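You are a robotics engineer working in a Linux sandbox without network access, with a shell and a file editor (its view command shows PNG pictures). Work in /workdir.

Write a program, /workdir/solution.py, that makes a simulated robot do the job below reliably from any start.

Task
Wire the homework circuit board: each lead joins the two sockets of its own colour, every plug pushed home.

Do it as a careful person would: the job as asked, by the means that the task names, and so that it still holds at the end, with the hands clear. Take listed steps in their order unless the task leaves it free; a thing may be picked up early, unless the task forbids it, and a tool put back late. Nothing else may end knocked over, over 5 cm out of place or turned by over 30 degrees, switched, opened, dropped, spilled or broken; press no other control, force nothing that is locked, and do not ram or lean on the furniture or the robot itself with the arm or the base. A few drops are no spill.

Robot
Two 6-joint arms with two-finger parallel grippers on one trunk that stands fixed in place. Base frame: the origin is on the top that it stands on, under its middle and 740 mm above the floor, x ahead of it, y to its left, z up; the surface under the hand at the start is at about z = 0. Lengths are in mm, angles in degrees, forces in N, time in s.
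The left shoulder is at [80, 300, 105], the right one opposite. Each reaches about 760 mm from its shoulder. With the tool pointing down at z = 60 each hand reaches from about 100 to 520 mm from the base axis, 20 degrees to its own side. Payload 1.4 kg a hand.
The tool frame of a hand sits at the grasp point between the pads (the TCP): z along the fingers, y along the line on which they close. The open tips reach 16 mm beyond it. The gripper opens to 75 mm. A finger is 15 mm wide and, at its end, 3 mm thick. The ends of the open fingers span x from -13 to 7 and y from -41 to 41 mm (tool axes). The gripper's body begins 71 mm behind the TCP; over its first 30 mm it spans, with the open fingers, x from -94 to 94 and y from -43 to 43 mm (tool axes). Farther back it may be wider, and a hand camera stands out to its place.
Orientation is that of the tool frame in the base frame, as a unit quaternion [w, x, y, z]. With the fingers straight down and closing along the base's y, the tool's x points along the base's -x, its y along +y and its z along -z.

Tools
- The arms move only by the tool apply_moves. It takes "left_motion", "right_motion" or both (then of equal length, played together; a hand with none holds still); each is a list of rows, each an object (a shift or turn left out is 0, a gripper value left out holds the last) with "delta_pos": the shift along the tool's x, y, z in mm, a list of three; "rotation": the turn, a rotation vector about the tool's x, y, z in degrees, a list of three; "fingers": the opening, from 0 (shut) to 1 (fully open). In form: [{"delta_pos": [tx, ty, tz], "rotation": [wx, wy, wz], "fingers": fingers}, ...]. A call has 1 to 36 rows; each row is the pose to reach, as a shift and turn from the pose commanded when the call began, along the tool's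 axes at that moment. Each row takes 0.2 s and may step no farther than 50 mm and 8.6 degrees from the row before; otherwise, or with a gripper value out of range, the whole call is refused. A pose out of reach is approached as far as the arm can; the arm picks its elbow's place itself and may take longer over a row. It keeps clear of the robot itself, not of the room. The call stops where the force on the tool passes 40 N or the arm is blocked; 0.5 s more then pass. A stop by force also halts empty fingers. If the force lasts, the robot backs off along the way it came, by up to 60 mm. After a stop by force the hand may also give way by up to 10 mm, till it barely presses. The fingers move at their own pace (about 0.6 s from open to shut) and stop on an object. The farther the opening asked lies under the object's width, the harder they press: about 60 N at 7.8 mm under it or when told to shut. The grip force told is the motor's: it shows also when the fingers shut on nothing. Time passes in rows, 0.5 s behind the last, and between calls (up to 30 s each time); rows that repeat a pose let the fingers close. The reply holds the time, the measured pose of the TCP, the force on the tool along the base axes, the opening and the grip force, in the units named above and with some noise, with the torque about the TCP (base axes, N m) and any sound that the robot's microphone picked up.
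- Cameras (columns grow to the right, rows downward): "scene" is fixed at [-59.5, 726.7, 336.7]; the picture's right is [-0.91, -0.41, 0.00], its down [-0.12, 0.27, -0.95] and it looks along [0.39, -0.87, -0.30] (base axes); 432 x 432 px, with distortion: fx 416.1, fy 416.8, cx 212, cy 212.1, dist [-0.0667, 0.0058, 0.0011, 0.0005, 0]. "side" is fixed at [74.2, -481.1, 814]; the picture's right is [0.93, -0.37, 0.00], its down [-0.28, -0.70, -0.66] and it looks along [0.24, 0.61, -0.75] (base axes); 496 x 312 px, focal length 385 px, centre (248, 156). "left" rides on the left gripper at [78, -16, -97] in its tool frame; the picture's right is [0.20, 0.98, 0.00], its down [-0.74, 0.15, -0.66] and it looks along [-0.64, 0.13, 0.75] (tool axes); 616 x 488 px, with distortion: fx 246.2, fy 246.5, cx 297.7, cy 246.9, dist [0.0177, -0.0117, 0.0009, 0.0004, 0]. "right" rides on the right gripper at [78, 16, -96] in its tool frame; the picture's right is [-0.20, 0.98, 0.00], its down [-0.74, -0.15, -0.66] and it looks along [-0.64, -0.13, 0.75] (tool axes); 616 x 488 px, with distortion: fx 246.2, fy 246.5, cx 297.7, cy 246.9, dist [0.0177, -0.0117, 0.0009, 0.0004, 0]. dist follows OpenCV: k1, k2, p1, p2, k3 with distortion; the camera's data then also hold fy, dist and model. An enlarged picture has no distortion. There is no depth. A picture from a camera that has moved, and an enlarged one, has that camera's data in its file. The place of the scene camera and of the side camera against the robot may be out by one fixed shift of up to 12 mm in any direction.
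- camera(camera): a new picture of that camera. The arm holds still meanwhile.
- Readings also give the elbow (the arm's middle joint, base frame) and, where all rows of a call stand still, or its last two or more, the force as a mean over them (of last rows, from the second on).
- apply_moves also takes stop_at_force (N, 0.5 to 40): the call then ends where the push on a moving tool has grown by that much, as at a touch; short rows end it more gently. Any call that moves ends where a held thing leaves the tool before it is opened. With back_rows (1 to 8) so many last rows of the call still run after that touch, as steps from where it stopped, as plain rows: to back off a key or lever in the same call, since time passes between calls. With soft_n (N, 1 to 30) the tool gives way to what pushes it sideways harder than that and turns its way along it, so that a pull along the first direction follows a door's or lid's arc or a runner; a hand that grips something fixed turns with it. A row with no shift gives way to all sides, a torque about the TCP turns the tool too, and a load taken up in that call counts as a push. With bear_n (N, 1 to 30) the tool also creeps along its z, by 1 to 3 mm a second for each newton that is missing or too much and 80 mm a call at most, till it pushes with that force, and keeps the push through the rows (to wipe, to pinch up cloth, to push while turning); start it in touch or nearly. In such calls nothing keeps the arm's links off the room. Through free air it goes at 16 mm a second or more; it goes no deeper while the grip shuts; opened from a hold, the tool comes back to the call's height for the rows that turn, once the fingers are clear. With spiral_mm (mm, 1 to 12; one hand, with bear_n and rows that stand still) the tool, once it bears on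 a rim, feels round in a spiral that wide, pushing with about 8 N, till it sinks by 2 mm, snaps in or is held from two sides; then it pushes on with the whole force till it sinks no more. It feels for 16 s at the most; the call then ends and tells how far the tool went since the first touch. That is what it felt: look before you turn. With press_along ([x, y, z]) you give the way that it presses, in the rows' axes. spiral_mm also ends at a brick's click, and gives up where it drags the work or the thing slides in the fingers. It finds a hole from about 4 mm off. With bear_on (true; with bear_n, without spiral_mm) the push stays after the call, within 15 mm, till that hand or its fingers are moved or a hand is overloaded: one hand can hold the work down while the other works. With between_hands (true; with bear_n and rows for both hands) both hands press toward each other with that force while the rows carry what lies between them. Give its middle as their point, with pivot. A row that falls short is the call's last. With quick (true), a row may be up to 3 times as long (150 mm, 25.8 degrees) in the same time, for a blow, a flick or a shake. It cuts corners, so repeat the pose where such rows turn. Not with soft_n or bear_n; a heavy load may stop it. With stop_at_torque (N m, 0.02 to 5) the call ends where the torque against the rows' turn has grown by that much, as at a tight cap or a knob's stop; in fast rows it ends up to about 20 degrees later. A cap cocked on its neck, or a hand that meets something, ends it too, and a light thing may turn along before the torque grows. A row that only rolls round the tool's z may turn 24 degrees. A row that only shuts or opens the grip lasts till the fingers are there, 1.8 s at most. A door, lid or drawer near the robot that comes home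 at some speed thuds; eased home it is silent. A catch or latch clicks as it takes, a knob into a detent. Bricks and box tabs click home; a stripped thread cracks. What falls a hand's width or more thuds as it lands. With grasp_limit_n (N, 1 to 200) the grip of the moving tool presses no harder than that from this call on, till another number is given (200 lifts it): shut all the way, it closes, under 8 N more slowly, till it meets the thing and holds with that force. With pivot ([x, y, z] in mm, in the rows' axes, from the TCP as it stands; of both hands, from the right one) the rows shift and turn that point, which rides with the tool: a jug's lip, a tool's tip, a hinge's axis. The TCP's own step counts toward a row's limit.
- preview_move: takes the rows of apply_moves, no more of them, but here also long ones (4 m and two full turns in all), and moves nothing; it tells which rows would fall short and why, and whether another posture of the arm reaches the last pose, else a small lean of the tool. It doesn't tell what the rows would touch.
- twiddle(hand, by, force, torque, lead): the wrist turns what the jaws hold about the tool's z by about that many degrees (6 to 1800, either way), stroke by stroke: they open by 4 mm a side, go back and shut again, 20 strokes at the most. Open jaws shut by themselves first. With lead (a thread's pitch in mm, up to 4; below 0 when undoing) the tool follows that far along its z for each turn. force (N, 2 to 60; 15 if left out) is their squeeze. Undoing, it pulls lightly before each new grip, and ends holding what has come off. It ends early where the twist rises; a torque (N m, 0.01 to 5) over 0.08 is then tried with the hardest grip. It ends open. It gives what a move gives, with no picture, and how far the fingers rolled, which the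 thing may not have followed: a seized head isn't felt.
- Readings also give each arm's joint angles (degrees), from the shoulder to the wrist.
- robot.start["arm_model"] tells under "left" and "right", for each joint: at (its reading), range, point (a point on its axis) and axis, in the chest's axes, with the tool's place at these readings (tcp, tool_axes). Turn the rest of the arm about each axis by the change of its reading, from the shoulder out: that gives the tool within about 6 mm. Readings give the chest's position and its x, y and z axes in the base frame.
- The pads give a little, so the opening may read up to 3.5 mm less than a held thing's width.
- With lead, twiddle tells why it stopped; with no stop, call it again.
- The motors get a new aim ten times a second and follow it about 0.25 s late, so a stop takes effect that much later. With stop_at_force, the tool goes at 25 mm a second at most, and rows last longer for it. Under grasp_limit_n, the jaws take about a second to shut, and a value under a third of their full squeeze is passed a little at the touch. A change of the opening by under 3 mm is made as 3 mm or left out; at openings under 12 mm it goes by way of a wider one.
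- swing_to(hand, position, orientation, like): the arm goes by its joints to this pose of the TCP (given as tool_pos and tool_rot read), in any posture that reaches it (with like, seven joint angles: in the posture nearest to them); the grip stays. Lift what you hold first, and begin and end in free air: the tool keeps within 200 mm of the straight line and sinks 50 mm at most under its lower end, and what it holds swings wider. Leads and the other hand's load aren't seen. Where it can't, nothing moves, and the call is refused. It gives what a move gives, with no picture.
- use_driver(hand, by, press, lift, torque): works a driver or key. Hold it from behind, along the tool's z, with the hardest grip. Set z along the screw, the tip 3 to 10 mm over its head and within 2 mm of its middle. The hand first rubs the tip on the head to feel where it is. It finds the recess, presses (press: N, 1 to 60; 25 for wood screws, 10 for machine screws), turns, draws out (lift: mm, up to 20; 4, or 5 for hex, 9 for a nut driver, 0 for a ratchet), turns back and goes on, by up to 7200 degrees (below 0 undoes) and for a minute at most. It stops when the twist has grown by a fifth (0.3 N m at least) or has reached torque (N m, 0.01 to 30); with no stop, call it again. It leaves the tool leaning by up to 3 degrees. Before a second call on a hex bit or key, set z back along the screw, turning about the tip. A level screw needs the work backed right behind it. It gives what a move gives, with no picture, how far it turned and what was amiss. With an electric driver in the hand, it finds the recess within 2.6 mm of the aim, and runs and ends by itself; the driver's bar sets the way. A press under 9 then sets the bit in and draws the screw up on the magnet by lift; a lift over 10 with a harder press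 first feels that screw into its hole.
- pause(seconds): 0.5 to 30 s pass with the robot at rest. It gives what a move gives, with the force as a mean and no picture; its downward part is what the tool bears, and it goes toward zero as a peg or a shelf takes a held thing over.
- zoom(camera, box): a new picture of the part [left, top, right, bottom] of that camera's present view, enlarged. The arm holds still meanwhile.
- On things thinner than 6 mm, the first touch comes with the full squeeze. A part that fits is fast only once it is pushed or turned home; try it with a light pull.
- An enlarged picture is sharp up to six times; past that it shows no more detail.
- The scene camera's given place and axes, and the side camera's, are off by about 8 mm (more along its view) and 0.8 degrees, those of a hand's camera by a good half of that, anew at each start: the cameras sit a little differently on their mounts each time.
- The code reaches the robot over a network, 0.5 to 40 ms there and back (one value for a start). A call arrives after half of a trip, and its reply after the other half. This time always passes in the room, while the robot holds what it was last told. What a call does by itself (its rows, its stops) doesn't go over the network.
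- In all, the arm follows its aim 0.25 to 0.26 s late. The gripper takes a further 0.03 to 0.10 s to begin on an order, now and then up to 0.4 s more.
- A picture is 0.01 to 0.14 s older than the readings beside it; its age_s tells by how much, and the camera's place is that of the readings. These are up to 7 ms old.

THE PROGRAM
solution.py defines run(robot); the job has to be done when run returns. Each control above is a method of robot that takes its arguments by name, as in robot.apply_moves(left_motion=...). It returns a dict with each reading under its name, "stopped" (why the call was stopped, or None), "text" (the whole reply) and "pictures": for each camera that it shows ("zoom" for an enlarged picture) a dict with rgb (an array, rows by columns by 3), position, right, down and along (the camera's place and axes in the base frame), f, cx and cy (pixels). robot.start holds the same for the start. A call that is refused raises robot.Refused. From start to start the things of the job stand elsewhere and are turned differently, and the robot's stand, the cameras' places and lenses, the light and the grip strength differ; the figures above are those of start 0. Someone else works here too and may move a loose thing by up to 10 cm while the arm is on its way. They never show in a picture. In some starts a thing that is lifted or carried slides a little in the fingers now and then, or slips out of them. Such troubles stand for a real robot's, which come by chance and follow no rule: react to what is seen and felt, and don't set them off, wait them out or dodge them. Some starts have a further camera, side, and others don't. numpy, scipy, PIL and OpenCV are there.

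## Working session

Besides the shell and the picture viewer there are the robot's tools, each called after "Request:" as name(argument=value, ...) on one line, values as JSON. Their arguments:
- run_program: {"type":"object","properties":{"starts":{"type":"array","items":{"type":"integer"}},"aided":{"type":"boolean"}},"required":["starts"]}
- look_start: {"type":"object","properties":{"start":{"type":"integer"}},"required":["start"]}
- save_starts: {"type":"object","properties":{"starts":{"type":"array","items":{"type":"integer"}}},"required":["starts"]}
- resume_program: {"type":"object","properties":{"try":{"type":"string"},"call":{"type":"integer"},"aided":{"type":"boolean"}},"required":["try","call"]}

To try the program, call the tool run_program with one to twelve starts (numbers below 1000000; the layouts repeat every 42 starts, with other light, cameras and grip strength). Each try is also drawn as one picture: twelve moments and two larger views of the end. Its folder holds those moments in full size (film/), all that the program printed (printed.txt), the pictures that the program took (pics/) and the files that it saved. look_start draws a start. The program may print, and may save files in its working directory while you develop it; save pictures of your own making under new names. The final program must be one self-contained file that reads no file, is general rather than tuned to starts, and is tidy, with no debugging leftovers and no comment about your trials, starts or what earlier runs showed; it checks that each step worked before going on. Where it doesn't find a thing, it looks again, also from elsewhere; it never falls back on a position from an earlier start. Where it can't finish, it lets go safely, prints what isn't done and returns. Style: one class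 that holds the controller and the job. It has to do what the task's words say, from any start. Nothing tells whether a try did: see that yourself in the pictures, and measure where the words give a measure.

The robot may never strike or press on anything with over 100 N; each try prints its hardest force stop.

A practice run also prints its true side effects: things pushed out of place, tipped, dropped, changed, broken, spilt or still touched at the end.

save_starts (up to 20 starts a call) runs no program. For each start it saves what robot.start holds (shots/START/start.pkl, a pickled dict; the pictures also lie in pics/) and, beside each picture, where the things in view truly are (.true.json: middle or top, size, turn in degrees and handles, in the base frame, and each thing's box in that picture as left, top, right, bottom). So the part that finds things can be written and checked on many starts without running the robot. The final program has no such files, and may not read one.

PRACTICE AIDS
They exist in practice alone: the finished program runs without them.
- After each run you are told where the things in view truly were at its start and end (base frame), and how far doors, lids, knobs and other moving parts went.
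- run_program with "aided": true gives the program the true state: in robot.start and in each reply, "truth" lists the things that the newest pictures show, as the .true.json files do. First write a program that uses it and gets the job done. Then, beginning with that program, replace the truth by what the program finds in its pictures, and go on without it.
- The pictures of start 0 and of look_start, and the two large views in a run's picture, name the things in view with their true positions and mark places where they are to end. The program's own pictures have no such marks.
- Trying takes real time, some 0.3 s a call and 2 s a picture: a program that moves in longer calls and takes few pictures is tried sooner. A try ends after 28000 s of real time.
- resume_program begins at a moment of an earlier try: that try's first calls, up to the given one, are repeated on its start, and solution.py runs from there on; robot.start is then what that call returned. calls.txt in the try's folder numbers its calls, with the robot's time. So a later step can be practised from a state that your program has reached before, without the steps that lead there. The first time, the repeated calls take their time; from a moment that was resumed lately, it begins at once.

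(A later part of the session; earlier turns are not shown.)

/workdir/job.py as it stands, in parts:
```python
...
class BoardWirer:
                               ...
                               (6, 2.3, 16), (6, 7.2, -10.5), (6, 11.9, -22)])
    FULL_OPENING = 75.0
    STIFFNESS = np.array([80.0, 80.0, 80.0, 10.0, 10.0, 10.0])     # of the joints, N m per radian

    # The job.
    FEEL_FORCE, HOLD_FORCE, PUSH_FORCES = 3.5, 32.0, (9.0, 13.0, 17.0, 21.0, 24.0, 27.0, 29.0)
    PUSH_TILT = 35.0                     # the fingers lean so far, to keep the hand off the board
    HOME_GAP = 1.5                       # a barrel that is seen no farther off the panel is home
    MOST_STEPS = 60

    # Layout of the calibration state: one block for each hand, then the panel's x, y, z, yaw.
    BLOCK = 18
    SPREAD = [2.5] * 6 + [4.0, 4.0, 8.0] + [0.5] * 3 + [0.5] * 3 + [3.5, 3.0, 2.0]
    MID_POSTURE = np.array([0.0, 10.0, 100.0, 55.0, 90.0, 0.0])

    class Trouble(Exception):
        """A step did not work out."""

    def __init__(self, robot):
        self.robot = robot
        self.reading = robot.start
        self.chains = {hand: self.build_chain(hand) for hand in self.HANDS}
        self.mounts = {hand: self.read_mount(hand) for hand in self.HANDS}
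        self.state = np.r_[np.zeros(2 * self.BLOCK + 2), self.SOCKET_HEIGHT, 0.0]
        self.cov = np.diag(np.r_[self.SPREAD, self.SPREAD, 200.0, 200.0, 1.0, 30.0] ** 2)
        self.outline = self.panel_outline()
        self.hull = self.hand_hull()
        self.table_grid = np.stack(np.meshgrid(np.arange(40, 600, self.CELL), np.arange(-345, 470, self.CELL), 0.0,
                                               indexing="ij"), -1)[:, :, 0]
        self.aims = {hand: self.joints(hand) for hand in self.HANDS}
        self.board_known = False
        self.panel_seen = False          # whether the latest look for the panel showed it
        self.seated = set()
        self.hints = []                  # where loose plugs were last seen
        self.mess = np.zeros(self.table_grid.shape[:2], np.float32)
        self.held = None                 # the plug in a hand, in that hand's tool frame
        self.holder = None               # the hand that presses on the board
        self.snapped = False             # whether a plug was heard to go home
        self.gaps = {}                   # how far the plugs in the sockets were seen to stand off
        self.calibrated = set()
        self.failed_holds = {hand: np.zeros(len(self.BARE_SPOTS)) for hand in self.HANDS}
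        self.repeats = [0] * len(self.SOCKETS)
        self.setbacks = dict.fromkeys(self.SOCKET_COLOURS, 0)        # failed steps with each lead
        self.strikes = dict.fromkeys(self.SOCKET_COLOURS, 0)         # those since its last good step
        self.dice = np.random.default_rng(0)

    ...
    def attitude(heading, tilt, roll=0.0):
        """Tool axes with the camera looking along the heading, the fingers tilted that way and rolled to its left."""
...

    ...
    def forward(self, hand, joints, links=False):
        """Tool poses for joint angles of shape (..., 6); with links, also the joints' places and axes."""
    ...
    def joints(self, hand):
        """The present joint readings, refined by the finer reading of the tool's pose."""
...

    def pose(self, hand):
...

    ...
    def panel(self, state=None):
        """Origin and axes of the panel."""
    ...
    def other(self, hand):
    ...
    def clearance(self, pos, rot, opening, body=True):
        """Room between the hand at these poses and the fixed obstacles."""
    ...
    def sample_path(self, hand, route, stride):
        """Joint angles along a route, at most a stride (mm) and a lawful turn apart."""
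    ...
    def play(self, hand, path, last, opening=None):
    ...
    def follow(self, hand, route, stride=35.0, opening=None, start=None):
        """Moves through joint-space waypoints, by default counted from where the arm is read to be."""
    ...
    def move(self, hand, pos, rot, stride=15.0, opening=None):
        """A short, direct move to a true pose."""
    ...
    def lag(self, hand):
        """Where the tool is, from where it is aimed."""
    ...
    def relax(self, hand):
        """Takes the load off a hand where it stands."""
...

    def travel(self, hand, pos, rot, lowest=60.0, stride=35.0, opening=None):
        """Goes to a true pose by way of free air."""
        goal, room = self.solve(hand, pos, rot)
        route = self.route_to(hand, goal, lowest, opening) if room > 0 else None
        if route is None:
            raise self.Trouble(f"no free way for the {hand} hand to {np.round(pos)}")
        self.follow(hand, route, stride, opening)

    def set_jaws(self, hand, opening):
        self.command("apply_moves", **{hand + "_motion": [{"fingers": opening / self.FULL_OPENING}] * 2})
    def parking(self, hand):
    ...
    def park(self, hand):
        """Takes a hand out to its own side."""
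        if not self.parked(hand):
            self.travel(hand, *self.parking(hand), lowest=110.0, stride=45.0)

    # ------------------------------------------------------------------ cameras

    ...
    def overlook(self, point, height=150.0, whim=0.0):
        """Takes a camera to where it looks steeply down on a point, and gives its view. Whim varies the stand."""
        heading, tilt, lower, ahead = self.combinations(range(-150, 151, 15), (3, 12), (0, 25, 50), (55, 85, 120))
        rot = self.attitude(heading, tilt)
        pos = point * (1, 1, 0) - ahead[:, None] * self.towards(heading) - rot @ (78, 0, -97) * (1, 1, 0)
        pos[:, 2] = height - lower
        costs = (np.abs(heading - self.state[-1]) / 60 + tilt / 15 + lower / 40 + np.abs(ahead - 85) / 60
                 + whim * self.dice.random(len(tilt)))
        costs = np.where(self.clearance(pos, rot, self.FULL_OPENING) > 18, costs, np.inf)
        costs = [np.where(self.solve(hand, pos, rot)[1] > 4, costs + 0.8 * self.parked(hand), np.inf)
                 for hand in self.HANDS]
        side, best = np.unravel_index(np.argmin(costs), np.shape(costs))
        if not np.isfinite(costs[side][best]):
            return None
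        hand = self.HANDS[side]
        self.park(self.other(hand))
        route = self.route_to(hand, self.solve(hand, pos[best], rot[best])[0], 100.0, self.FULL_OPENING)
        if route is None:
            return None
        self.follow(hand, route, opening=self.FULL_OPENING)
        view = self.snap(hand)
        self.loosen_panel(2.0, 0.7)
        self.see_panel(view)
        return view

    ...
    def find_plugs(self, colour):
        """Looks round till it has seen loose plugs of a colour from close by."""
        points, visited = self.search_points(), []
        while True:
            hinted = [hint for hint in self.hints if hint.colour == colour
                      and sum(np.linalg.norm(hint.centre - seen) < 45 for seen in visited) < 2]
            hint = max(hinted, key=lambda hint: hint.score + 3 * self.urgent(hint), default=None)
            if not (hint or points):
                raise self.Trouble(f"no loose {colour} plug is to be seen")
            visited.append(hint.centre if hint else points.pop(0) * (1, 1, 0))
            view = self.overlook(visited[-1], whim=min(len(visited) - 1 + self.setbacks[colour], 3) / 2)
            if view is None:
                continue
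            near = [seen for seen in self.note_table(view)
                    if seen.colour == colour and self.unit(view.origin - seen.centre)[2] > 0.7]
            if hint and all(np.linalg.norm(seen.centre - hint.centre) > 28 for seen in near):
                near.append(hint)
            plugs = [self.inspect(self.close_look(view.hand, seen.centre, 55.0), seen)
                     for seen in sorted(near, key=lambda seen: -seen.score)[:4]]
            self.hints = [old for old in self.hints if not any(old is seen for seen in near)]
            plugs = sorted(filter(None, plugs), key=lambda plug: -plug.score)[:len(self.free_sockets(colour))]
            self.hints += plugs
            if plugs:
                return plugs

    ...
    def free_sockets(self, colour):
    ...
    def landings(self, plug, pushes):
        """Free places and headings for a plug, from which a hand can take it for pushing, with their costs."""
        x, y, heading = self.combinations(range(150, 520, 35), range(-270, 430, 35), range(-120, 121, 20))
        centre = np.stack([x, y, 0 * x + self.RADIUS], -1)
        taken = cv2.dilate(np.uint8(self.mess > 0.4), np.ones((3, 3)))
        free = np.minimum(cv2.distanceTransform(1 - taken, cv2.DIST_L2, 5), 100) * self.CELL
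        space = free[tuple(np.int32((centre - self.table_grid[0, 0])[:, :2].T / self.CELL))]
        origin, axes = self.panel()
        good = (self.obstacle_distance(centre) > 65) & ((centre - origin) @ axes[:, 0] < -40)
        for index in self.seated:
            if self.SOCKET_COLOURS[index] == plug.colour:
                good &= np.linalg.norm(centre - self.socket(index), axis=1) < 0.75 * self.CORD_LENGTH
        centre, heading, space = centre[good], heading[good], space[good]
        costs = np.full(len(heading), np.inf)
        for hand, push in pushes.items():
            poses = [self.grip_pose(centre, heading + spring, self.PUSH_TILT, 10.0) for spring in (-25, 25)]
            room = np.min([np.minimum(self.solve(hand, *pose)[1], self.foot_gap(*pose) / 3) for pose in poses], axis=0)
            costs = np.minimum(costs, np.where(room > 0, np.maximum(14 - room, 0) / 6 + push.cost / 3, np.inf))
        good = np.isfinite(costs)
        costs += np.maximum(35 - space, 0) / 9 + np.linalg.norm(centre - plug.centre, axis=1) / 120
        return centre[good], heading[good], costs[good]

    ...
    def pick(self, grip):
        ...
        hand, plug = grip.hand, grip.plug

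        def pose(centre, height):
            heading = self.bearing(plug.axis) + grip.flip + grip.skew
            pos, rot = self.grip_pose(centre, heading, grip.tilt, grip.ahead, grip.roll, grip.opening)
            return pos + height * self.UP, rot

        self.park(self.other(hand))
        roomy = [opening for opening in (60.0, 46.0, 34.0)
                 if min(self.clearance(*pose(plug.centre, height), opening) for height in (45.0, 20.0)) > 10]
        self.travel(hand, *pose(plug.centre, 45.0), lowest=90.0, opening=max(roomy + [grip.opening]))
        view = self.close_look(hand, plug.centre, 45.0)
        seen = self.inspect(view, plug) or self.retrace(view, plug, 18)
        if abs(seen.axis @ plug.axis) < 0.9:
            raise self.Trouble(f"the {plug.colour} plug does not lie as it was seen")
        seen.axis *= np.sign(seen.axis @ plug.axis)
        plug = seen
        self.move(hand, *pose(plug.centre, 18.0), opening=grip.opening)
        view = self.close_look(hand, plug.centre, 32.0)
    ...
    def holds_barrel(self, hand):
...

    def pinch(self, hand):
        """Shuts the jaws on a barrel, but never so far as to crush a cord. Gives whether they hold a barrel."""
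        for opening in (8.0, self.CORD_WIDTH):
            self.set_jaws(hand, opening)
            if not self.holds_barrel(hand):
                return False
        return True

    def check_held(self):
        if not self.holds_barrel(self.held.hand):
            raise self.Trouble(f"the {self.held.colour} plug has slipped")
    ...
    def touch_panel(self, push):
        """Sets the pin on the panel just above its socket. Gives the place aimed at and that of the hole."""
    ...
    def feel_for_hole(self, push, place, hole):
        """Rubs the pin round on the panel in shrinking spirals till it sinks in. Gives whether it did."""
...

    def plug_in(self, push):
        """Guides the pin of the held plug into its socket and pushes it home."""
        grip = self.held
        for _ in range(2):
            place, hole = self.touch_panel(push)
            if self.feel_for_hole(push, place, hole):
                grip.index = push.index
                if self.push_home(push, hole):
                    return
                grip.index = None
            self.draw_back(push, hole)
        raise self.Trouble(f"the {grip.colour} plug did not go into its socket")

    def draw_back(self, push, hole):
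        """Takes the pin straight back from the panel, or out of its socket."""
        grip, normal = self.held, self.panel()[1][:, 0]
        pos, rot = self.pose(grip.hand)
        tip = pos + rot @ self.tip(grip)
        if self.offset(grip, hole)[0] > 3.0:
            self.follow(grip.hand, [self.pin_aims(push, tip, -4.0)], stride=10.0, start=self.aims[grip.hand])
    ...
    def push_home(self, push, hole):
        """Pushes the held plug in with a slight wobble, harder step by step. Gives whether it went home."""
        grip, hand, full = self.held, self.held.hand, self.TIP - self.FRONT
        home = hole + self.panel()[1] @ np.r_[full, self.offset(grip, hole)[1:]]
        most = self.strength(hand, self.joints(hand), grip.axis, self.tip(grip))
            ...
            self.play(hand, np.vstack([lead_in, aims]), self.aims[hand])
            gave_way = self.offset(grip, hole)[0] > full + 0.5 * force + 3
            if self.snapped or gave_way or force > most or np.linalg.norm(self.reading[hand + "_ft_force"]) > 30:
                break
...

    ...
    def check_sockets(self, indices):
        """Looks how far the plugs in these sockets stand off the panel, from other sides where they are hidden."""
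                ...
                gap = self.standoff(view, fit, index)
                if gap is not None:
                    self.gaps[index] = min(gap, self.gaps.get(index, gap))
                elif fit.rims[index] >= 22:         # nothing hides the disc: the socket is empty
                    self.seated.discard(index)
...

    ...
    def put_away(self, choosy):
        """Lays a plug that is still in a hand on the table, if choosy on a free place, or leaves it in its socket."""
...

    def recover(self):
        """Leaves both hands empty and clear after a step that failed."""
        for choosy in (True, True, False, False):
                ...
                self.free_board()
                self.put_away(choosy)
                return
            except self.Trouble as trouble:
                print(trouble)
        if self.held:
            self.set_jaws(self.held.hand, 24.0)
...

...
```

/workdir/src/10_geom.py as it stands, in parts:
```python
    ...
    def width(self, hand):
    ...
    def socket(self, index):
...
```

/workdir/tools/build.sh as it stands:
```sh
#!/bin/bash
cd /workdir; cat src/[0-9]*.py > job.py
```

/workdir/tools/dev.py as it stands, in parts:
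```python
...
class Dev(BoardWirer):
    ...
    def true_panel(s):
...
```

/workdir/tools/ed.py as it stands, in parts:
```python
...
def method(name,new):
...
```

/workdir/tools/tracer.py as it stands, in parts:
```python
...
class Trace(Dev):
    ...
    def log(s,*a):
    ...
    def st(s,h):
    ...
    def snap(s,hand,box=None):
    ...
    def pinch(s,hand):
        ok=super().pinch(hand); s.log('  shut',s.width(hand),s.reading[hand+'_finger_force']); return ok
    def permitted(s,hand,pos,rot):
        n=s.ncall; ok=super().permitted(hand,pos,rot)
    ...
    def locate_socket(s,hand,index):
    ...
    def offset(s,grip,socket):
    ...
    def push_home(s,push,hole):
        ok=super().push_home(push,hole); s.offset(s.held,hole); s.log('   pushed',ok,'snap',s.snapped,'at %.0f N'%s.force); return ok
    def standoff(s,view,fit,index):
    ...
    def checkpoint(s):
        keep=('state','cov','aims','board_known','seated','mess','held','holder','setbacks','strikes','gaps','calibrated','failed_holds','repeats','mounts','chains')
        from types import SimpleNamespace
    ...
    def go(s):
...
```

```bash
cd /workdir && cat > /tmp/e.py <<'E'
import sys; sys.path.insert(0,'tools'); from ed import *
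method('pinch','''    def pinch(self, hand):
        """Feels whether a barrel is between the jaws before it shuts them hard, which would crush a cord."""
        self.leeway[hand] = self.LEEWAY
        self.set_jaws(hand, 8.0)
        if self.holds_barrel(hand):
            # The full squeeze takes a run-up. The last opening spares the cord if the barrel slips out.
            for opening in (16.0, 0.0, self.CORD_WIDTH):
                self.set_jaws(hand, opening)
        return self.holds_barrel(hand)
''')
sub('''        roomy = [opening for opening in (60.0, 46.0, 34.0)
                 if min(self.clearance(*pose(plug.centre, height), opening) for height in (45.0, 20.0)) > 10]
''','''        # Upright fingers hide the plug unless they are wide open; leaning ones stay narrow, to gather no leads.
        roomy = [opening for opening in (60.0, 46.0, 34.0) if grip.tilt < 20
                 and min(self.clearance(*pose(plug.centre, height), opening) for height in (45.0, 20.0)) > 10]
''')
sub("self.offset(grip, hole)[0] > full + 0.5 * force + 3","self.offset(grip, hole)[0] > full + 0.35 * force + 1.5")
method('plug_in','''    def plug_in(self, push):
        """Guides the pin of the held plug into its socket and pushes it home, or as far as it will go."""
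        grip = self.held
        for _ in range(2):
            place, hole = self.touch_panel(push)
            if not self.feel_for_hole(push, place, hole):
                self.draw_back(push, hole)
                continue
            grip.index = push.index
            if self.push_home(push, hole):
                return
            self.draw_back(push, hole)
            self.check_held()
            if self.offset(grip, self.locate_socket(grip.hand, push.index)[0])[0] > 0:
                self.relax(grip.hand)           # it sticks in the socket
                return
            grip.index = None
        raise self.Trouble(f"the {grip.colour} plug did not go into its socket")
''')
sub('''                if gap is not None:
                    self.gaps[index] = min''','''                if gap is not None:
                    self.seated.add(index)
                    self.gaps[index] = min''')
sub('''            if not (hint or points):
''','''            if not (hint or points):
                for index in self.free_sockets(colour):
                    self.check_sockets([index])
''')
sub("np.maximum(35 - space, 0) / 9","np.maximum(40 - space, 0) / 7")
sub('''    def travel(self, hand, pos, rot''','''    def glide(self, hand, route, stride, opening):
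        """Follows a route through free air. A hand that has been among the leads goes in stages, and back if held."""
        start = self.joints(hand)
        path = np.vstack([start, self.sample_path(hand, [start] + route, stride)])
        way = np.cumsum(np.linalg.norm(np.diff(self.forward(hand, path)[0], axis=0), axis=1))
        stages = way // 80 * (hand in self.leeway)
        for stage in np.unique(stages):
            rows = 1 + np.flatnonzero(stages == stage)
            self.play(hand, path[rows], path[rows[0] - 1], opening)
            if np.linalg.norm(self.lag(hand)) > self.leeway.get(hand, np.inf):
                self.leeway[hand] += 10.0
                self.play(hand, path[rows[-1] - 1::-1], path[rows[-1]])
                raise self.Trouble(f"something holds the {hand} hand back")

    def travel(self, hand, pos, rot''')
sub('''        self.follow(hand, route, stride, opening)

    def set_jaws''','''        self.glide(hand, route, stride, opening)

    def set_jaws''')
sub("        self.follow(hand, route, opening=self.FULL_OPENING)\n","        self.glide(hand, route, 35.0, self.FULL_OPENING)\n")
sub('''            self.travel(hand, *self.parking(hand), lowest=110.0, stride=45.0)
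''','''            self.travel(hand, *self.parking(hand), lowest=110.0, stride=45.0)
            self.leeway.pop(hand, None)
''')
sub('''    def recover(self):
''','''    def shed(self, hand):
        """Draws an empty hand straight away from the sockets, so that a lead slides off its fingers."""
        self.park(self.other(hand))
        origin, axes = self.panel()
        for distance in (150.0, 280.0):
            rot = self.attitude(self.state[-1], 35.0)
            self.travel(hand, origin - distance * rot[:, 2], rot, opening=self.FULL_OPENING)

    def recover(self):
''')
sub('''                self.put_away(choosy)
                return
''','''                self.put_away(choosy)
                for hand in [hand for hand, leeway in self.leeway.items() if leeway > self.LEEWAY]:
                    self.shed(hand)
                return
''')
sub('''    MOST_STEPS = 60
''','''    LEEWAY = 20.0                        # a hand that trails its aim farther in free air is caught on something
    MOST_STEPS = 60
''')
sub('''        self.snapped = False             # whether''','''        self.leeway = {}                 # for the hands that have been among the leads
        self.snapped = False             # whether''')
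E
python3 /tmp/e.py && bash tools/build.sh && python3 - <<'E'
s=open('/workdir/tools/tracer.py').read()
s=s.replace("'setbacks','strikes',","'setbacks','strikes','leeway',")
s=s.replace('''    def permitted(s,hand,pos,rot):''','''    def lag(s,hand):
        l=super().lag(hand)
        if sys._getframe(1).f_code.co_name=='glide': s._lags.append(np.linalg.norm(l))
        return l
    def glide(s,hand,*a):
        s._lags=[]
        try: super().glide(hand,*a)
        finally:
            if max(s._lags,default=0)>9: s.log('  glide',hand,'lags',np.round(s._lags),'to',s.pose(hand)[0].round())
    def permitted(s,hand,pos,rot):''')
s=s.replace("'at %.0f N'%s.force)","'at %.0f N'%s.force,'grip',s.reading[push.hand+'_finger_force'])")
open('/workdir/tools/tracer.py','w').write(s)
E
grep -n "STEP" runs/033_start54/trace.txt | tail -3; awk 'length>120' job.py
```

```text
241:[457 736s] STEP seated [1, 2, 3, 4, 5, 6, 7]
253:[479 771s] STEP seated [1, 2, 3, 4, 5, 6, 7]
282:[530 856s] STEP seated [0, 1, 2, 3, 4, 5, 6, 7]
```

```bash
cd /workdir && grep -n "STEP" runs/033_start54/trace.txt | head -4; cat > solution.py <<'E'
import sys; sys.path.insert(0,'/workdir/tools')
from tracer import *
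def run(robot):
    w=Trace(robot); w.limit=2
    try: w.run()
    except KeyboardInterrupt: pass
    h='left'; w.park('right'); o,A=w.panel(); rot=w.attitude(w.state[-1],35.)
    pos=w.socket(3)-55*A[:,0]+0*w.UP
    w.travel(h,pos+40*w.UP,rot,opening=40.); w.move(h,pos,rot); w.leeway[h]=20.; w.set_jaws(h,8.); w.set_jaws(h,0.); w.snap(h)
    print(w.st(h),w.reading[h+'_finger_force'],w.true_panel())
    for i in range(7):
        try: w.park(h); print('parked',w._lags); break
        except w.Trouble as t: print(t,np.round(w._lags))
        finally: w.snap(h); print('   ',w.true_panel(),w.width(h))
    w.shed(h); w.snap(h); print('shed',np.round(w._lags),w.pose(h)[0],w.true_panel())
E
```

```text
1:[0 0s] STEP seated []
37:[95 158s] STEP seated [7]
68:[151 256s] STEP seated [3, 7]
87:[183 300s] STEP seated [3, 7]
```

Request:
run_program(starts=[54], aided=true)

```text
start 54: the program crashed; ended at 278 s after 197 calls; force stops 0; side effects: circuit board tipped; circuit board was pushed out of place; picture: runs/037_start54/film.png
truly, at the start (base frame, mm): yellow test lead middle [151.0, 85.0, 6.0]; yellow banana plug middle [149.0, 212.0, 6.0], turned -5.0 degrees; yellow banana plug middle [188.0, 208.0, 6.0], turned -6.0 degrees; blue test lead middle [235.0, 160.0, 5.0]; blue banana plug middle [212.0, 285.0, 6.0], turned 3.0 degrees; blue banana plug middle [252.0, 287.0, 6.0], turned 3.0 degrees; red test lead middle [295.0, -202.0, 5.0]; red banana plug middle [178.0, -194.0, 6.0], turned 77.0 degrees; red banana plug middle [187.0, -155.0, 6.0], turned 77.0 degrees; black test lead middle [303.0, 129.0, 3.0]; black banana plug middle [288.0, 247.0, 6.0], turned 0.0 degrees; black banana plug middle [330.0, 247.0, 6.0], turned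 0.0 degrees; homework circuit board middle [453.0, 160.0, 62.0], turned -80.0 degrees; yellow fish t-shirt middle [426.0, 628.0, 32.0], its own corners (two of the hem, then the upper outer ends) [[408.0, 619.0, 21.0], [429.0, 613.0, 1.0], [445.0, 688.0, 1.0], [450.0, 523.0, 8.0]], the middle of its top edge [488.0, 624.0, 1.0], 19% lying open
truly, at the end (base frame, mm): yellow test lead middle [151.0, 85.0, 6.0]; yellow banana plug middle [148.0, 212.0, 6.0], turned -6.0 degrees; yellow banana plug middle [189.0, 208.0, 6.0], turned -6.0 degrees; blue test lead middle [209.0, 163.0, 5.0]; blue banana plug middle [212.0, 285.0, 6.0], turned -2.0 degrees; blue banana plug middle [234.0, 290.0, 6.0], turned -2.0 degrees; red test lead middle [295.0, -202.0, 5.0]; red banana plug middle [178.0, -194.0, 6.0], turned 77.0 degrees; red banana plug middle [187.0, -155.0, 6.0], turned 77.0 degrees; black test lead middle [225.0, 301.0, 131.0]; black banana plug middle [278.0, 406.0, 112.0], turned -144.0 degrees; black banana plug middle [313.0, 246.0, 111.0], turned -156.0 degrees; homework circuit board middle [299.0, 390.0, 50.0], turned -78.0 degrees
pos [346.7 160.5  44. ] w 1.5 F [-0.1, 0.3, 0.7] T [-0.01, 0.02, 0.0] 54.1 (array([403.8, 151.3,  44. ]), 10.0)
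something holds the left hand back [24.]
    (array([377.1, 156.5,  44. ]), 4.0) 1.5
something holds the left hand back [22. 23. 20. 32.]
    (array([388.7, 165.1,  44. ]), -25.0) 1.5
something holds the left hand back [15. 67.]
    (array([381.9, 146.5,  44. ]), -28.0) 1.5
something holds the left hand back [14. 55.]
    (array([375.7, 150. ,  44. ]), -30.0) 1.5
parked [np.float64(26.560149427945905), np.float64(52.04555366500317), np.float64(33.50022228168263), np.float64(27.970698740029874), np.float64(36.84552559171232)]
    (array([250.1, 379.6,  44. ]), 12.0) 1.5
Traceback (most recent call last):
  File "solution.py", line 15, in run
    w.shed(h); w.snap(h); print('shed',np.round(w._lags),w.pose(h)[0],w.true_panel())
    ~~~~~~^^^
  File "/workdir/job.py", line 1756, in shed
    self.travel(hand, origin - distance * rot[:, 2], rot, opening=self.FULL_OPENING)
    ~~~~~~~~~~~^^^^^^^^^^^^^^^^^^^^^^^^^^^^^^^^^^^^^^^^^^^^^^^^^^^^^^^^^^^^^^^^^^^^^
  File "/workdir/job.py", line 484, in travel
    raise self.Trouble(f"no free way for the {hand} hand to {np.round(pos)}")
job.BoardWirer.Trouble: no free way for the left hand to [247. 121. 273.]
```

```bash
cd /workdir && ls && wc -l src/*.py && cat src/00_head.py src/20_motion.py
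```

```text
__pycache__
job.py
pics
runs
shots
solution.py
src
start0
tools
viz
    94 src/00_head.py
   180 src/10_geom.py
   228 src/20_motion.py
    89 src/30_camera.py
   224 src/40_panel.py
   172 src/50_plugs.py
    96 src/55_close.py
    95 src/60_find.py
   206 src/70_plan.py
   259 src/80_handle.py
   192 src/90_job.py
  1835 total
"""Wires the homework circuit board: every banana plug goes into a socket of its own colour.

The program calibrates both arms against the printed panel, finds the plugs with the hand
cameras, lays awkward ones down afresh, and pushes each one home under visual guidance.

Frames: all planning is done in the true base frame (mm, degrees). The panel frame has its
origin in the middle of the socket row, x into the board, y to the left and z up. A plug is
described by the middle of its barrel and the unit vector toward its pin.
"""
from types import SimpleNamespace

import cv2
import numpy as np
from scipy.spatial.transform import Rotation


class BoardWirer:
    """The controller of both arms and the wiring job."""

    HANDS = ("left", "right")
    JOINTS = [0, 1, 3, 4, 5, 6]          # the six real joints among the seven that are read
    UP = np.array([0.0, 0.0, 1.0])

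    # The panel, from left to right.
    SOCKET_COLOURS = ("yellow", "blue", "red", "black", "red", "yellow", "blue", "black")
    PITCH, DISC_RADIUS, SOCKET_HEIGHT = 41.0, 12.1, 44.0
    FRAME_LINES = (32.2, -37.9)
    SOCKETS = np.outer(3.5 - np.arange(8), [0.0, PITCH, 0.0])
    PAINT = {"yellow": (190, 150, 25), "blue": (50, 90, 165), "red": (170, 35, 35),
             "black": (50, 48, 45), "panel": (175, 172, 160)}

    # The board and what stands on it as boxes in the panel frame, and bare places on its top.
    BODY = ((0, -170, -80), (100, 170, 37))
    FITTINGS = [((30, 101, 0), (74, 145, 47)), ((39, 110, 0), (65, 136, 81)), ((24, 13, 0), (80, 69, 70)),
                ((30, -57, 0), (74, -25, 55)), ((31, -144, 0), (73, -102, 55))]
    BARE_SPOTS = np.array([(x, y, 36.0) for x, y in ((20, 154), (32, 156), (16, 123), (20, 88), (34, 86), (20, -8),
                                                     (34, -7), (22, -79), (36, -79), (16, -123), (20, -154),
                                                     (32, -156))])

    # A plug along its axis, from the middle of the barrel.
    RADIUS, FRONT, REAR, TIP = 6.0, 14.0, -14.0, 30.0
    CORD_LENGTH, CORD_WIDTH = 400.0, 3.5
    CELL = 1.5                           # of the map of the table

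    # The hand, in tool axes.
    FINGER_OUTLINE = np.array([(-29.2, 0, -14), (-6.5, 0, 16), (6, 0, 16),
                               (6, 2.3, 16), (6, 7.2, -10.5), (6, 11.9, -22)])
    FULL_OPENING = 75.0
    STIFFNESS = np.array([80.0, 80.0, 80.0, 10.0, 10.0, 10.0])     # of the joints, N m per radian

    # The job.
    FEEL_FORCE, HOLD_FORCE, PUSH_FORCES = 3.5, 32.0, (9.0, 13.0, 17.0, 21.0, 24.0, 27.0, 29.0)
    PUSH_TILT = 35.0                     # the fingers lean so far, to keep the hand off the board
    HOME_GAP = 1.5                       # a barrel that is seen no farther off the panel is home
    LEEWAY = 20.0                        # a hand that trails its aim farther in free air is caught on something
    MOST_STEPS = 60

    # Layout of the calibration state: one block for each hand, then the panel's x, y, z, yaw.
    BLOCK = 18
    SPREAD = [2.5] * 6 + [4.0, 4.0, 8.0] + [0.5] * 3 + [0.5] * 3 + [3.5, 3.0, 2.0]
    MID_POSTURE = np.array([0.0, 10.0, 100.0, 55.0, 90.0, 0.0])

    class Trouble(Exception):
        """A step did not work out."""

    def __init__(self, robot):
        self.robot = robot
        self.reading = robot.start
        self.chains = {hand: self.build_chain(hand) for hand in self.HANDS}
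        self.mounts = {hand: self.read_mount(hand) for hand in self.HANDS}
        self.state = np.r_[np.zeros(2 * self.BLOCK + 2), self.SOCKET_HEIGHT, 0.0]
        self.cov = np.diag(np.r_[self.SPREAD, self.SPREAD, 200.0, 200.0, 1.0, 30.0] ** 2)
        self.outline = self.panel_outline()
        self.hull = self.hand_hull()
        self.table_grid = np.stack(np.meshgrid(np.arange(40, 600, self.CELL), np.arange(-345, 470, self.CELL), 0.0,
                                               indexing="ij"), -1)[:, :, 0]
        self.aims = {hand: self.joints(hand) for hand in self.HANDS}
        self.board_known = False
        self.panel_seen = False          # whether the latest look for the panel showed it
        self.seated = set()
        self.hints = []                  # where loose plugs were last seen
        self.mess = np.zeros(self.table_grid.shape[:2], np.float32)
        self.held = None                 # the plug in a hand, in that hand's tool frame
        self.holder = None               # the hand that presses on the board
        self.leeway = {}                 # for the hands that have been among the leads
        self.snapped = False             # whether a plug was heard to go home
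        self.gaps = {}                   # how far the plugs in the sockets were seen to stand off
        self.calibrated = set()
        self.failed_holds = {hand: np.zeros(len(self.BARE_SPOTS)) for hand in self.HANDS}
        self.repeats = [0] * len(self.SOCKETS)
        self.setbacks = dict.fromkeys(self.SOCKET_COLOURS, 0)        # failed steps with each lead
        self.strikes = dict.fromkeys(self.SOCKET_COLOURS, 0)         # those since its last good step
        self.dice = np.random.default_rng(0)

    # ------------------------------------------------------------------ clearance

    @staticmethod
    def hand_hull():
        """Balls round the hand as rows of x, y, z, radius and the side of the finger that carries them."""
        finger = [(3, 1.5, 13, 2), (-3, 1.5, 13, 2), (2, 3, 2, 4), (-15, 3, 2, 4), (0, 5, -12, 6),
                  (-16, 5, -12, 6), (-29, 5, -12, 6), (-3, 9, -28, 9), (-24, 9, -28, 9), (-43, 9, -28, 9),
                  (-8, 13, -47, 14), (-36, 16, -47, 14), (-62, 22, -45, 12), (-82, 30, -55, 12)]
        balls = [(x, side * y, z, r, side) for x, y, z, r in finger for side in (-1, 1)]
        balls += [(x, y, -82, 19, 0) for x in (-12, -44, -76) for y in (-32, 0, 32)]
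        balls += [(-44, 0, z, 34, 0) for z in (-120, -165, -205, -240)]
        balls += [(10, 0, -125, 16, 0), (45, 0, -115, 20, 0), (84, -14, -103, 17, 0), (84, 14, -103, 17, 0)]
        return np.array(balls, float)

    def hull_points(self, pos, rot, opening):
        local = self.hull[:, :3] + np.multiply.outer(np.multiply.outer(opening, self.hull[:, 4]), [0, 0.5, 0])
        return np.asarray(pos)[..., None, :] + local @ np.swapaxes(rot, -1, -2)

    @staticmethod
    def box_distance(points, low, high):
        outside = np.maximum(np.asarray(low) - points, points - np.asarray(high))
        return np.linalg.norm(np.maximum(outside, 0), axis=-1) + np.minimum(outside.max(-1), 0)

    def foot_distance(self, points):
        """Distance from points to the pole in the robot's middle and to the feet of its arms."""
        gaps = [self.box_distance(points, (-45, -45, -50), (45, 45, 900))]
        for chain in self.chains.values():
            foot = chain.points[0] * (1, 1, 0)
            gaps.append(self.box_distance(points, foot - (60, 45, 50), foot + (45, 45, 150)))
        return np.min(gaps, axis=0)

    def foot_gap(self, pos, rot):
        return (self.foot_distance(self.hull_points(pos, rot, 25.0)) - self.hull[:, 3]).min(-1)

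    def obstacle_distance(self, points, body=True):
        """Distance from points to the board, the things on it, the plugs in it, the robot's feet and their plates."""
        gaps = [self.foot_distance(points)]
        gaps += [self.box_distance(points - chain.points[0] * (1, 1, 0), (-40, -102, -50), (38, 102, 12))
                 for chain in self.chains.values()]
        if self.board_known:
            origin, axes = self.panel()
            local = (points - origin) @ axes
            boxes = [self.BODY] * body + self.FITTINGS + self.plug_boxes()
            gaps += [self.box_distance(local, low, high) for low, high in boxes]
        return np.min(gaps, axis=0)

    def plug_boxes(self):
        return [(self.SOCKETS[i] + (-36, -6, -6), self.SOCKETS[i] + (0, 6, 6)) for i in self.seated]

    def clearance(self, pos, rot, opening, body=True):
        """Room between the hand at these poses and the fixed obstacles."""
        return (self.obstacle_distance(self.hull_points(pos, rot, opening), body) - self.hull[:, 3]).min(-1)

    def arm_balls(self, hand, joints):
        """Centres and radii of balls round a whole arm."""
        pos, rot, places, _ = self.true_pose(hand, joints, links=True)
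        steps = np.linspace(0, 1, 6)[:, None]
        links = [places[..., i:i + 1, :] * (1 - steps) + places[..., i + 1:i + 2, :] * steps for i in (1, 2)]
        centres = np.concatenate([self.hull_points(pos, rot, 30.0)] + links, -2)
        return centres, np.r_[self.hull[:, 3] + 4, [45.0] * 12]

    def arm_gap(self, hand, joints, other_joints=None):
        """Room between one arm at these joint angles and the other arm, by default where it stands."""
        other = self.other(hand)
        mine, radii = self.arm_balls(hand, joints)
        theirs, their_radii = self.arm_balls(other, self.joints(other) if other_joints is None else other_joints)
        gaps = np.linalg.norm(mine[..., None, :] - theirs, axis=-1) - radii[:, None] - their_radii
        return gaps.min((-1, -2))

    # ------------------------------------------------------------------ motion

    def command(self, name, **arguments):
        """Calls a control that replies with readings, and keeps those."""
        try:
            self.reading = getattr(self.robot, name)(**arguments)
        except self.robot.Refused as refusal:
            raise self.Trouble(f"{name} was refused: {refusal}") from refusal
        self.snapped |= "snap" in str(self.reading.get("heard"))
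        if self.reading["stopped"]:
            self.aims.update({hand: self.joints(hand) for hand in self.HANDS if hand + "_motion" in arguments})
        return self.reading

    def sample_path(self, hand, route, stride):
        """Joint angles along a route, at most a stride (mm) and a lawful turn apart."""
        path = []
        for start, end in zip(route, route[1:]):
            fine = np.linspace(start, end, 21)
            pos, rot = self.forward(hand, fine)
            shift = np.linalg.norm(np.diff(pos, axis=0), axis=1).max() * 20
            turn = np.linalg.norm(self.turn_vector(rot[1:] @ np.swapaxes(rot[:-1], 1, 2)), axis=1).max() * 20
            count = int(np.ceil(max(shift / stride, turn / min(7.5, stride / 3), 1)))
            path += list(np.linspace(start, end, count + 1)[1:]) + [end]
        return np.array(path[:-1])

    def rows(self, hand, path, last):
        """Postures as rows of a move, counted from a posture that stands for the present aim."""
        origin, axes = self.forward(hand, last)
        pos, rot = self.forward(hand, path)
        return [{"delta_pos": shift.tolist(), "rotation": turn.tolist()}
                for shift, turn in zip((pos - origin) @ axes, self.turn_vector(axes.T @ rot))]

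    def play(self, hand, path, last, opening=None):
        for first in range(0, len(path), 22):
            chunk = path[first:first + 22]
            rows = self.rows(hand, chunk, last)
            if opening is not None:
                rows[0]["fingers"] = opening / self.FULL_OPENING
            reply = self.command("apply_moves", **{hand + "_motion": rows})
            if reply["stopped"]:
                raise self.Trouble(f"the {hand} hand was {reply['stopped']}")
            last = self.aims[hand] = chunk[-1]

    def permitted(self, hand, pos, rot):
        """Whether the robot, which keeps its arms off its own body, lets a hand come down to a pose."""
        if self.foot_gap(pos, rot) > 70:
            return True
        start, goal = self.joints(hand), self.solve(hand, pos - 4 * self.UP, rot)[0]
        path = np.vstack([np.linspace(start, self.raised(hand, goal, 150.0, 0.0), 6)[1:], goal])
        try:
            return "body" not in self.robot.preview_move(**{hand + "_motion": self.rows(hand, path, start)})["text"]
        except self.robot.Refused:
            return False

    def follow(self, hand, route, stride=35.0, opening=None, start=None):
        """Moves through joint-space waypoints, by default counted from where the arm is read to be."""
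        start = self.joints(hand) if start is None else start
        self.play(hand, self.sample_path(hand, [start] + list(route), stride), start, opening)

    def move(self, hand, pos, rot, stride=15.0, opening=None):
        """A short, direct move to a true pose."""
        joints, room = self.solve(hand, pos, rot)
        if room < -20:
            raise self.Trouble(f"the {hand} hand cannot reach {np.round(pos)}")
        limits = self.chains[hand].limits
        self.follow(hand, [np.clip(joints, limits[:, 0] + 0.5, limits[:, 1] - 0.5)], stride, opening)

    def shift(self, hand, by, stride=15.0, opening=None):
        pos, rot = self.pose(hand)
        self.move(hand, pos + by, rot, stride, opening)

    def exert(self, hand, force=(0.0, 0.0, 0.0), point=(0.0, 0.0, 0.0), goal=None):
        """Aims the soft joints so that at a posture, by default the present one, the hand exerts this force."""
        goal = self.joints(hand) if goal is None else goal
        aim = goal + self.strain(hand, goal, np.array(force), np.array(point))
        self.follow(hand, [aim], stride=12.0, start=self.aims[hand])

    def lag(self, hand):
        """Where the tool is, from where it is aimed."""
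        return self.read_pose(hand)[0] - self.forward(hand, self.aims[hand])[0]

    def relax(self, hand):
        """Takes the load off a hand where it stands."""
        for _ in range(2):
            if np.linalg.norm(self.lag(hand)) > 4.0:
                self.exert(hand)

    def raised(self, hand, joints, height, retreat):
        """A posture like this one, drawn back from the board and at least so high, with the elbow still bent."""
        chain, (pos, rot) = self.chains[hand], self.true_pose(hand, joints)
        pos = np.r_[pos[:2], max(pos[2], height)] - retreat * self.panel()[1][:, 0]
        inward = self.unit((chain.points[0] - pos) * (1, 1, 0))
        for lifted, room in zip(*self.solve(hand, pos + np.outer((0, 15, 30, 50), inward), np.array([rot] * 4))):
            if room > -60 and lifted[2] > 30:
                return np.clip(lifted, chain.limits[:, 0] + 2, chain.limits[:, 1] - 2)
        return joints

    def route_to(self, hand, goal, lowest, opening=None):
        """Joint-space waypoints that reach a posture clear of everything, or None."""
        start, opening = self.joints(hand), self.width(hand) if opening is None else opening
        best, best_room = None, -np.inf
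        for height in (lowest, 110.0, 150.0, 180.0):
            for back_out, back_in in ((0, 0), (50, 0), (0, 50), (50, 50), (110, 110), (-50, -50), (-90, -90)):
                route = [self.raised(hand, start, height, back_out), self.raised(hand, goal, height, back_in), goal]
                path = np.vstack([start, self.sample_path(hand, [start] + route, 12.0)])
                pos, rot = self.true_pose(hand, path)
                above = (self.hull_points(pos, rot, opening)[..., 2] - self.hull[:, 3]).min(-1) - 12
                gaps = np.minimum(self.clearance(pos, rot, opening), self.arm_gap(hand, path))
                if self.held and self.held.hand == hand:
                    gaps = np.minimum(gaps, self.obstacle_distance(pos + rot @ self.tip(self.held)))
                # Near its two ends the path need not be clearer than these ends are.
                ends = [np.linalg.norm(pos - pos[i], axis=1) + 2 * np.abs(path - path[i]).max(1) for i in (0, -1)]
                room = min((gap - np.minimum.reduce([np.full(len(path), wanted), gap[0] - 2 + 0.1 * ends[0],
                                                     gap[-1] - 2 + 0.1 * ends[1]])).min()
                           for gap, wanted in ((gaps, 22.0), (above, 14.0)))
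                if room >= 0:
                    return route
                if room > best_room:
                    best, best_room = route, room
        return best if best_room > -10 else None

    def glide(self, hand, route, stride, opening):
        """Follows a route through free air. A hand that has been among the leads goes in stages, and back if held."""
        start = self.joints(hand)
        path = np.vstack([start, self.sample_path(hand, [start] + route, stride)])
        way = np.cumsum(np.linalg.norm(np.diff(self.forward(hand, path)[0], axis=0), axis=1))
        stages = way // 80 * (hand in self.leeway)
        for stage in np.unique(stages):
            rows = 1 + np.flatnonzero(stages == stage)
            self.play(hand, path[rows], path[rows[0] - 1], opening)
            if np.linalg.norm(self.lag(hand)) > self.leeway.get(hand, np.inf):
                self.leeway[hand] += 10.0
                self.play(hand, path[rows[-1] - 1::-1], path[rows[-1]])
                raise self.Trouble(f"something holds the {hand} hand back")

    def travel(self, hand, pos, rot, lowest=60.0, stride=35.0, opening=None):
        """Goes to a true pose by way of free air."""
        goal, room = self.solve(hand, pos, rot)
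        route = self.route_to(hand, goal, lowest, opening) if room > 0 else None
        if route is None:
            raise self.Trouble(f"no free way for the {hand} hand to {np.round(pos)}")
        self.glide(hand, route, stride, opening)

    def set_jaws(self, hand, opening):
        self.command("apply_moves", **{hand + "_motion": [{"fingers": opening / self.FULL_OPENING}] * 2})

    def parking(self, hand):
        side = 1 if hand == "left" else -1
        return np.array([270.0, side * 400.0, 190.0]), self.attitude(side * 20, 20)

    def parked(self, hand):
        return np.linalg.norm(self.pose(hand)[0] - self.parking(hand)[0]) < 30

    def park(self, hand):
        """Takes a hand out to its own side."""
        if not self.parked(hand):
            self.travel(hand, *self.parking(hand), lowest=110.0, stride=45.0)
            self.leeway.pop(hand, None)
```

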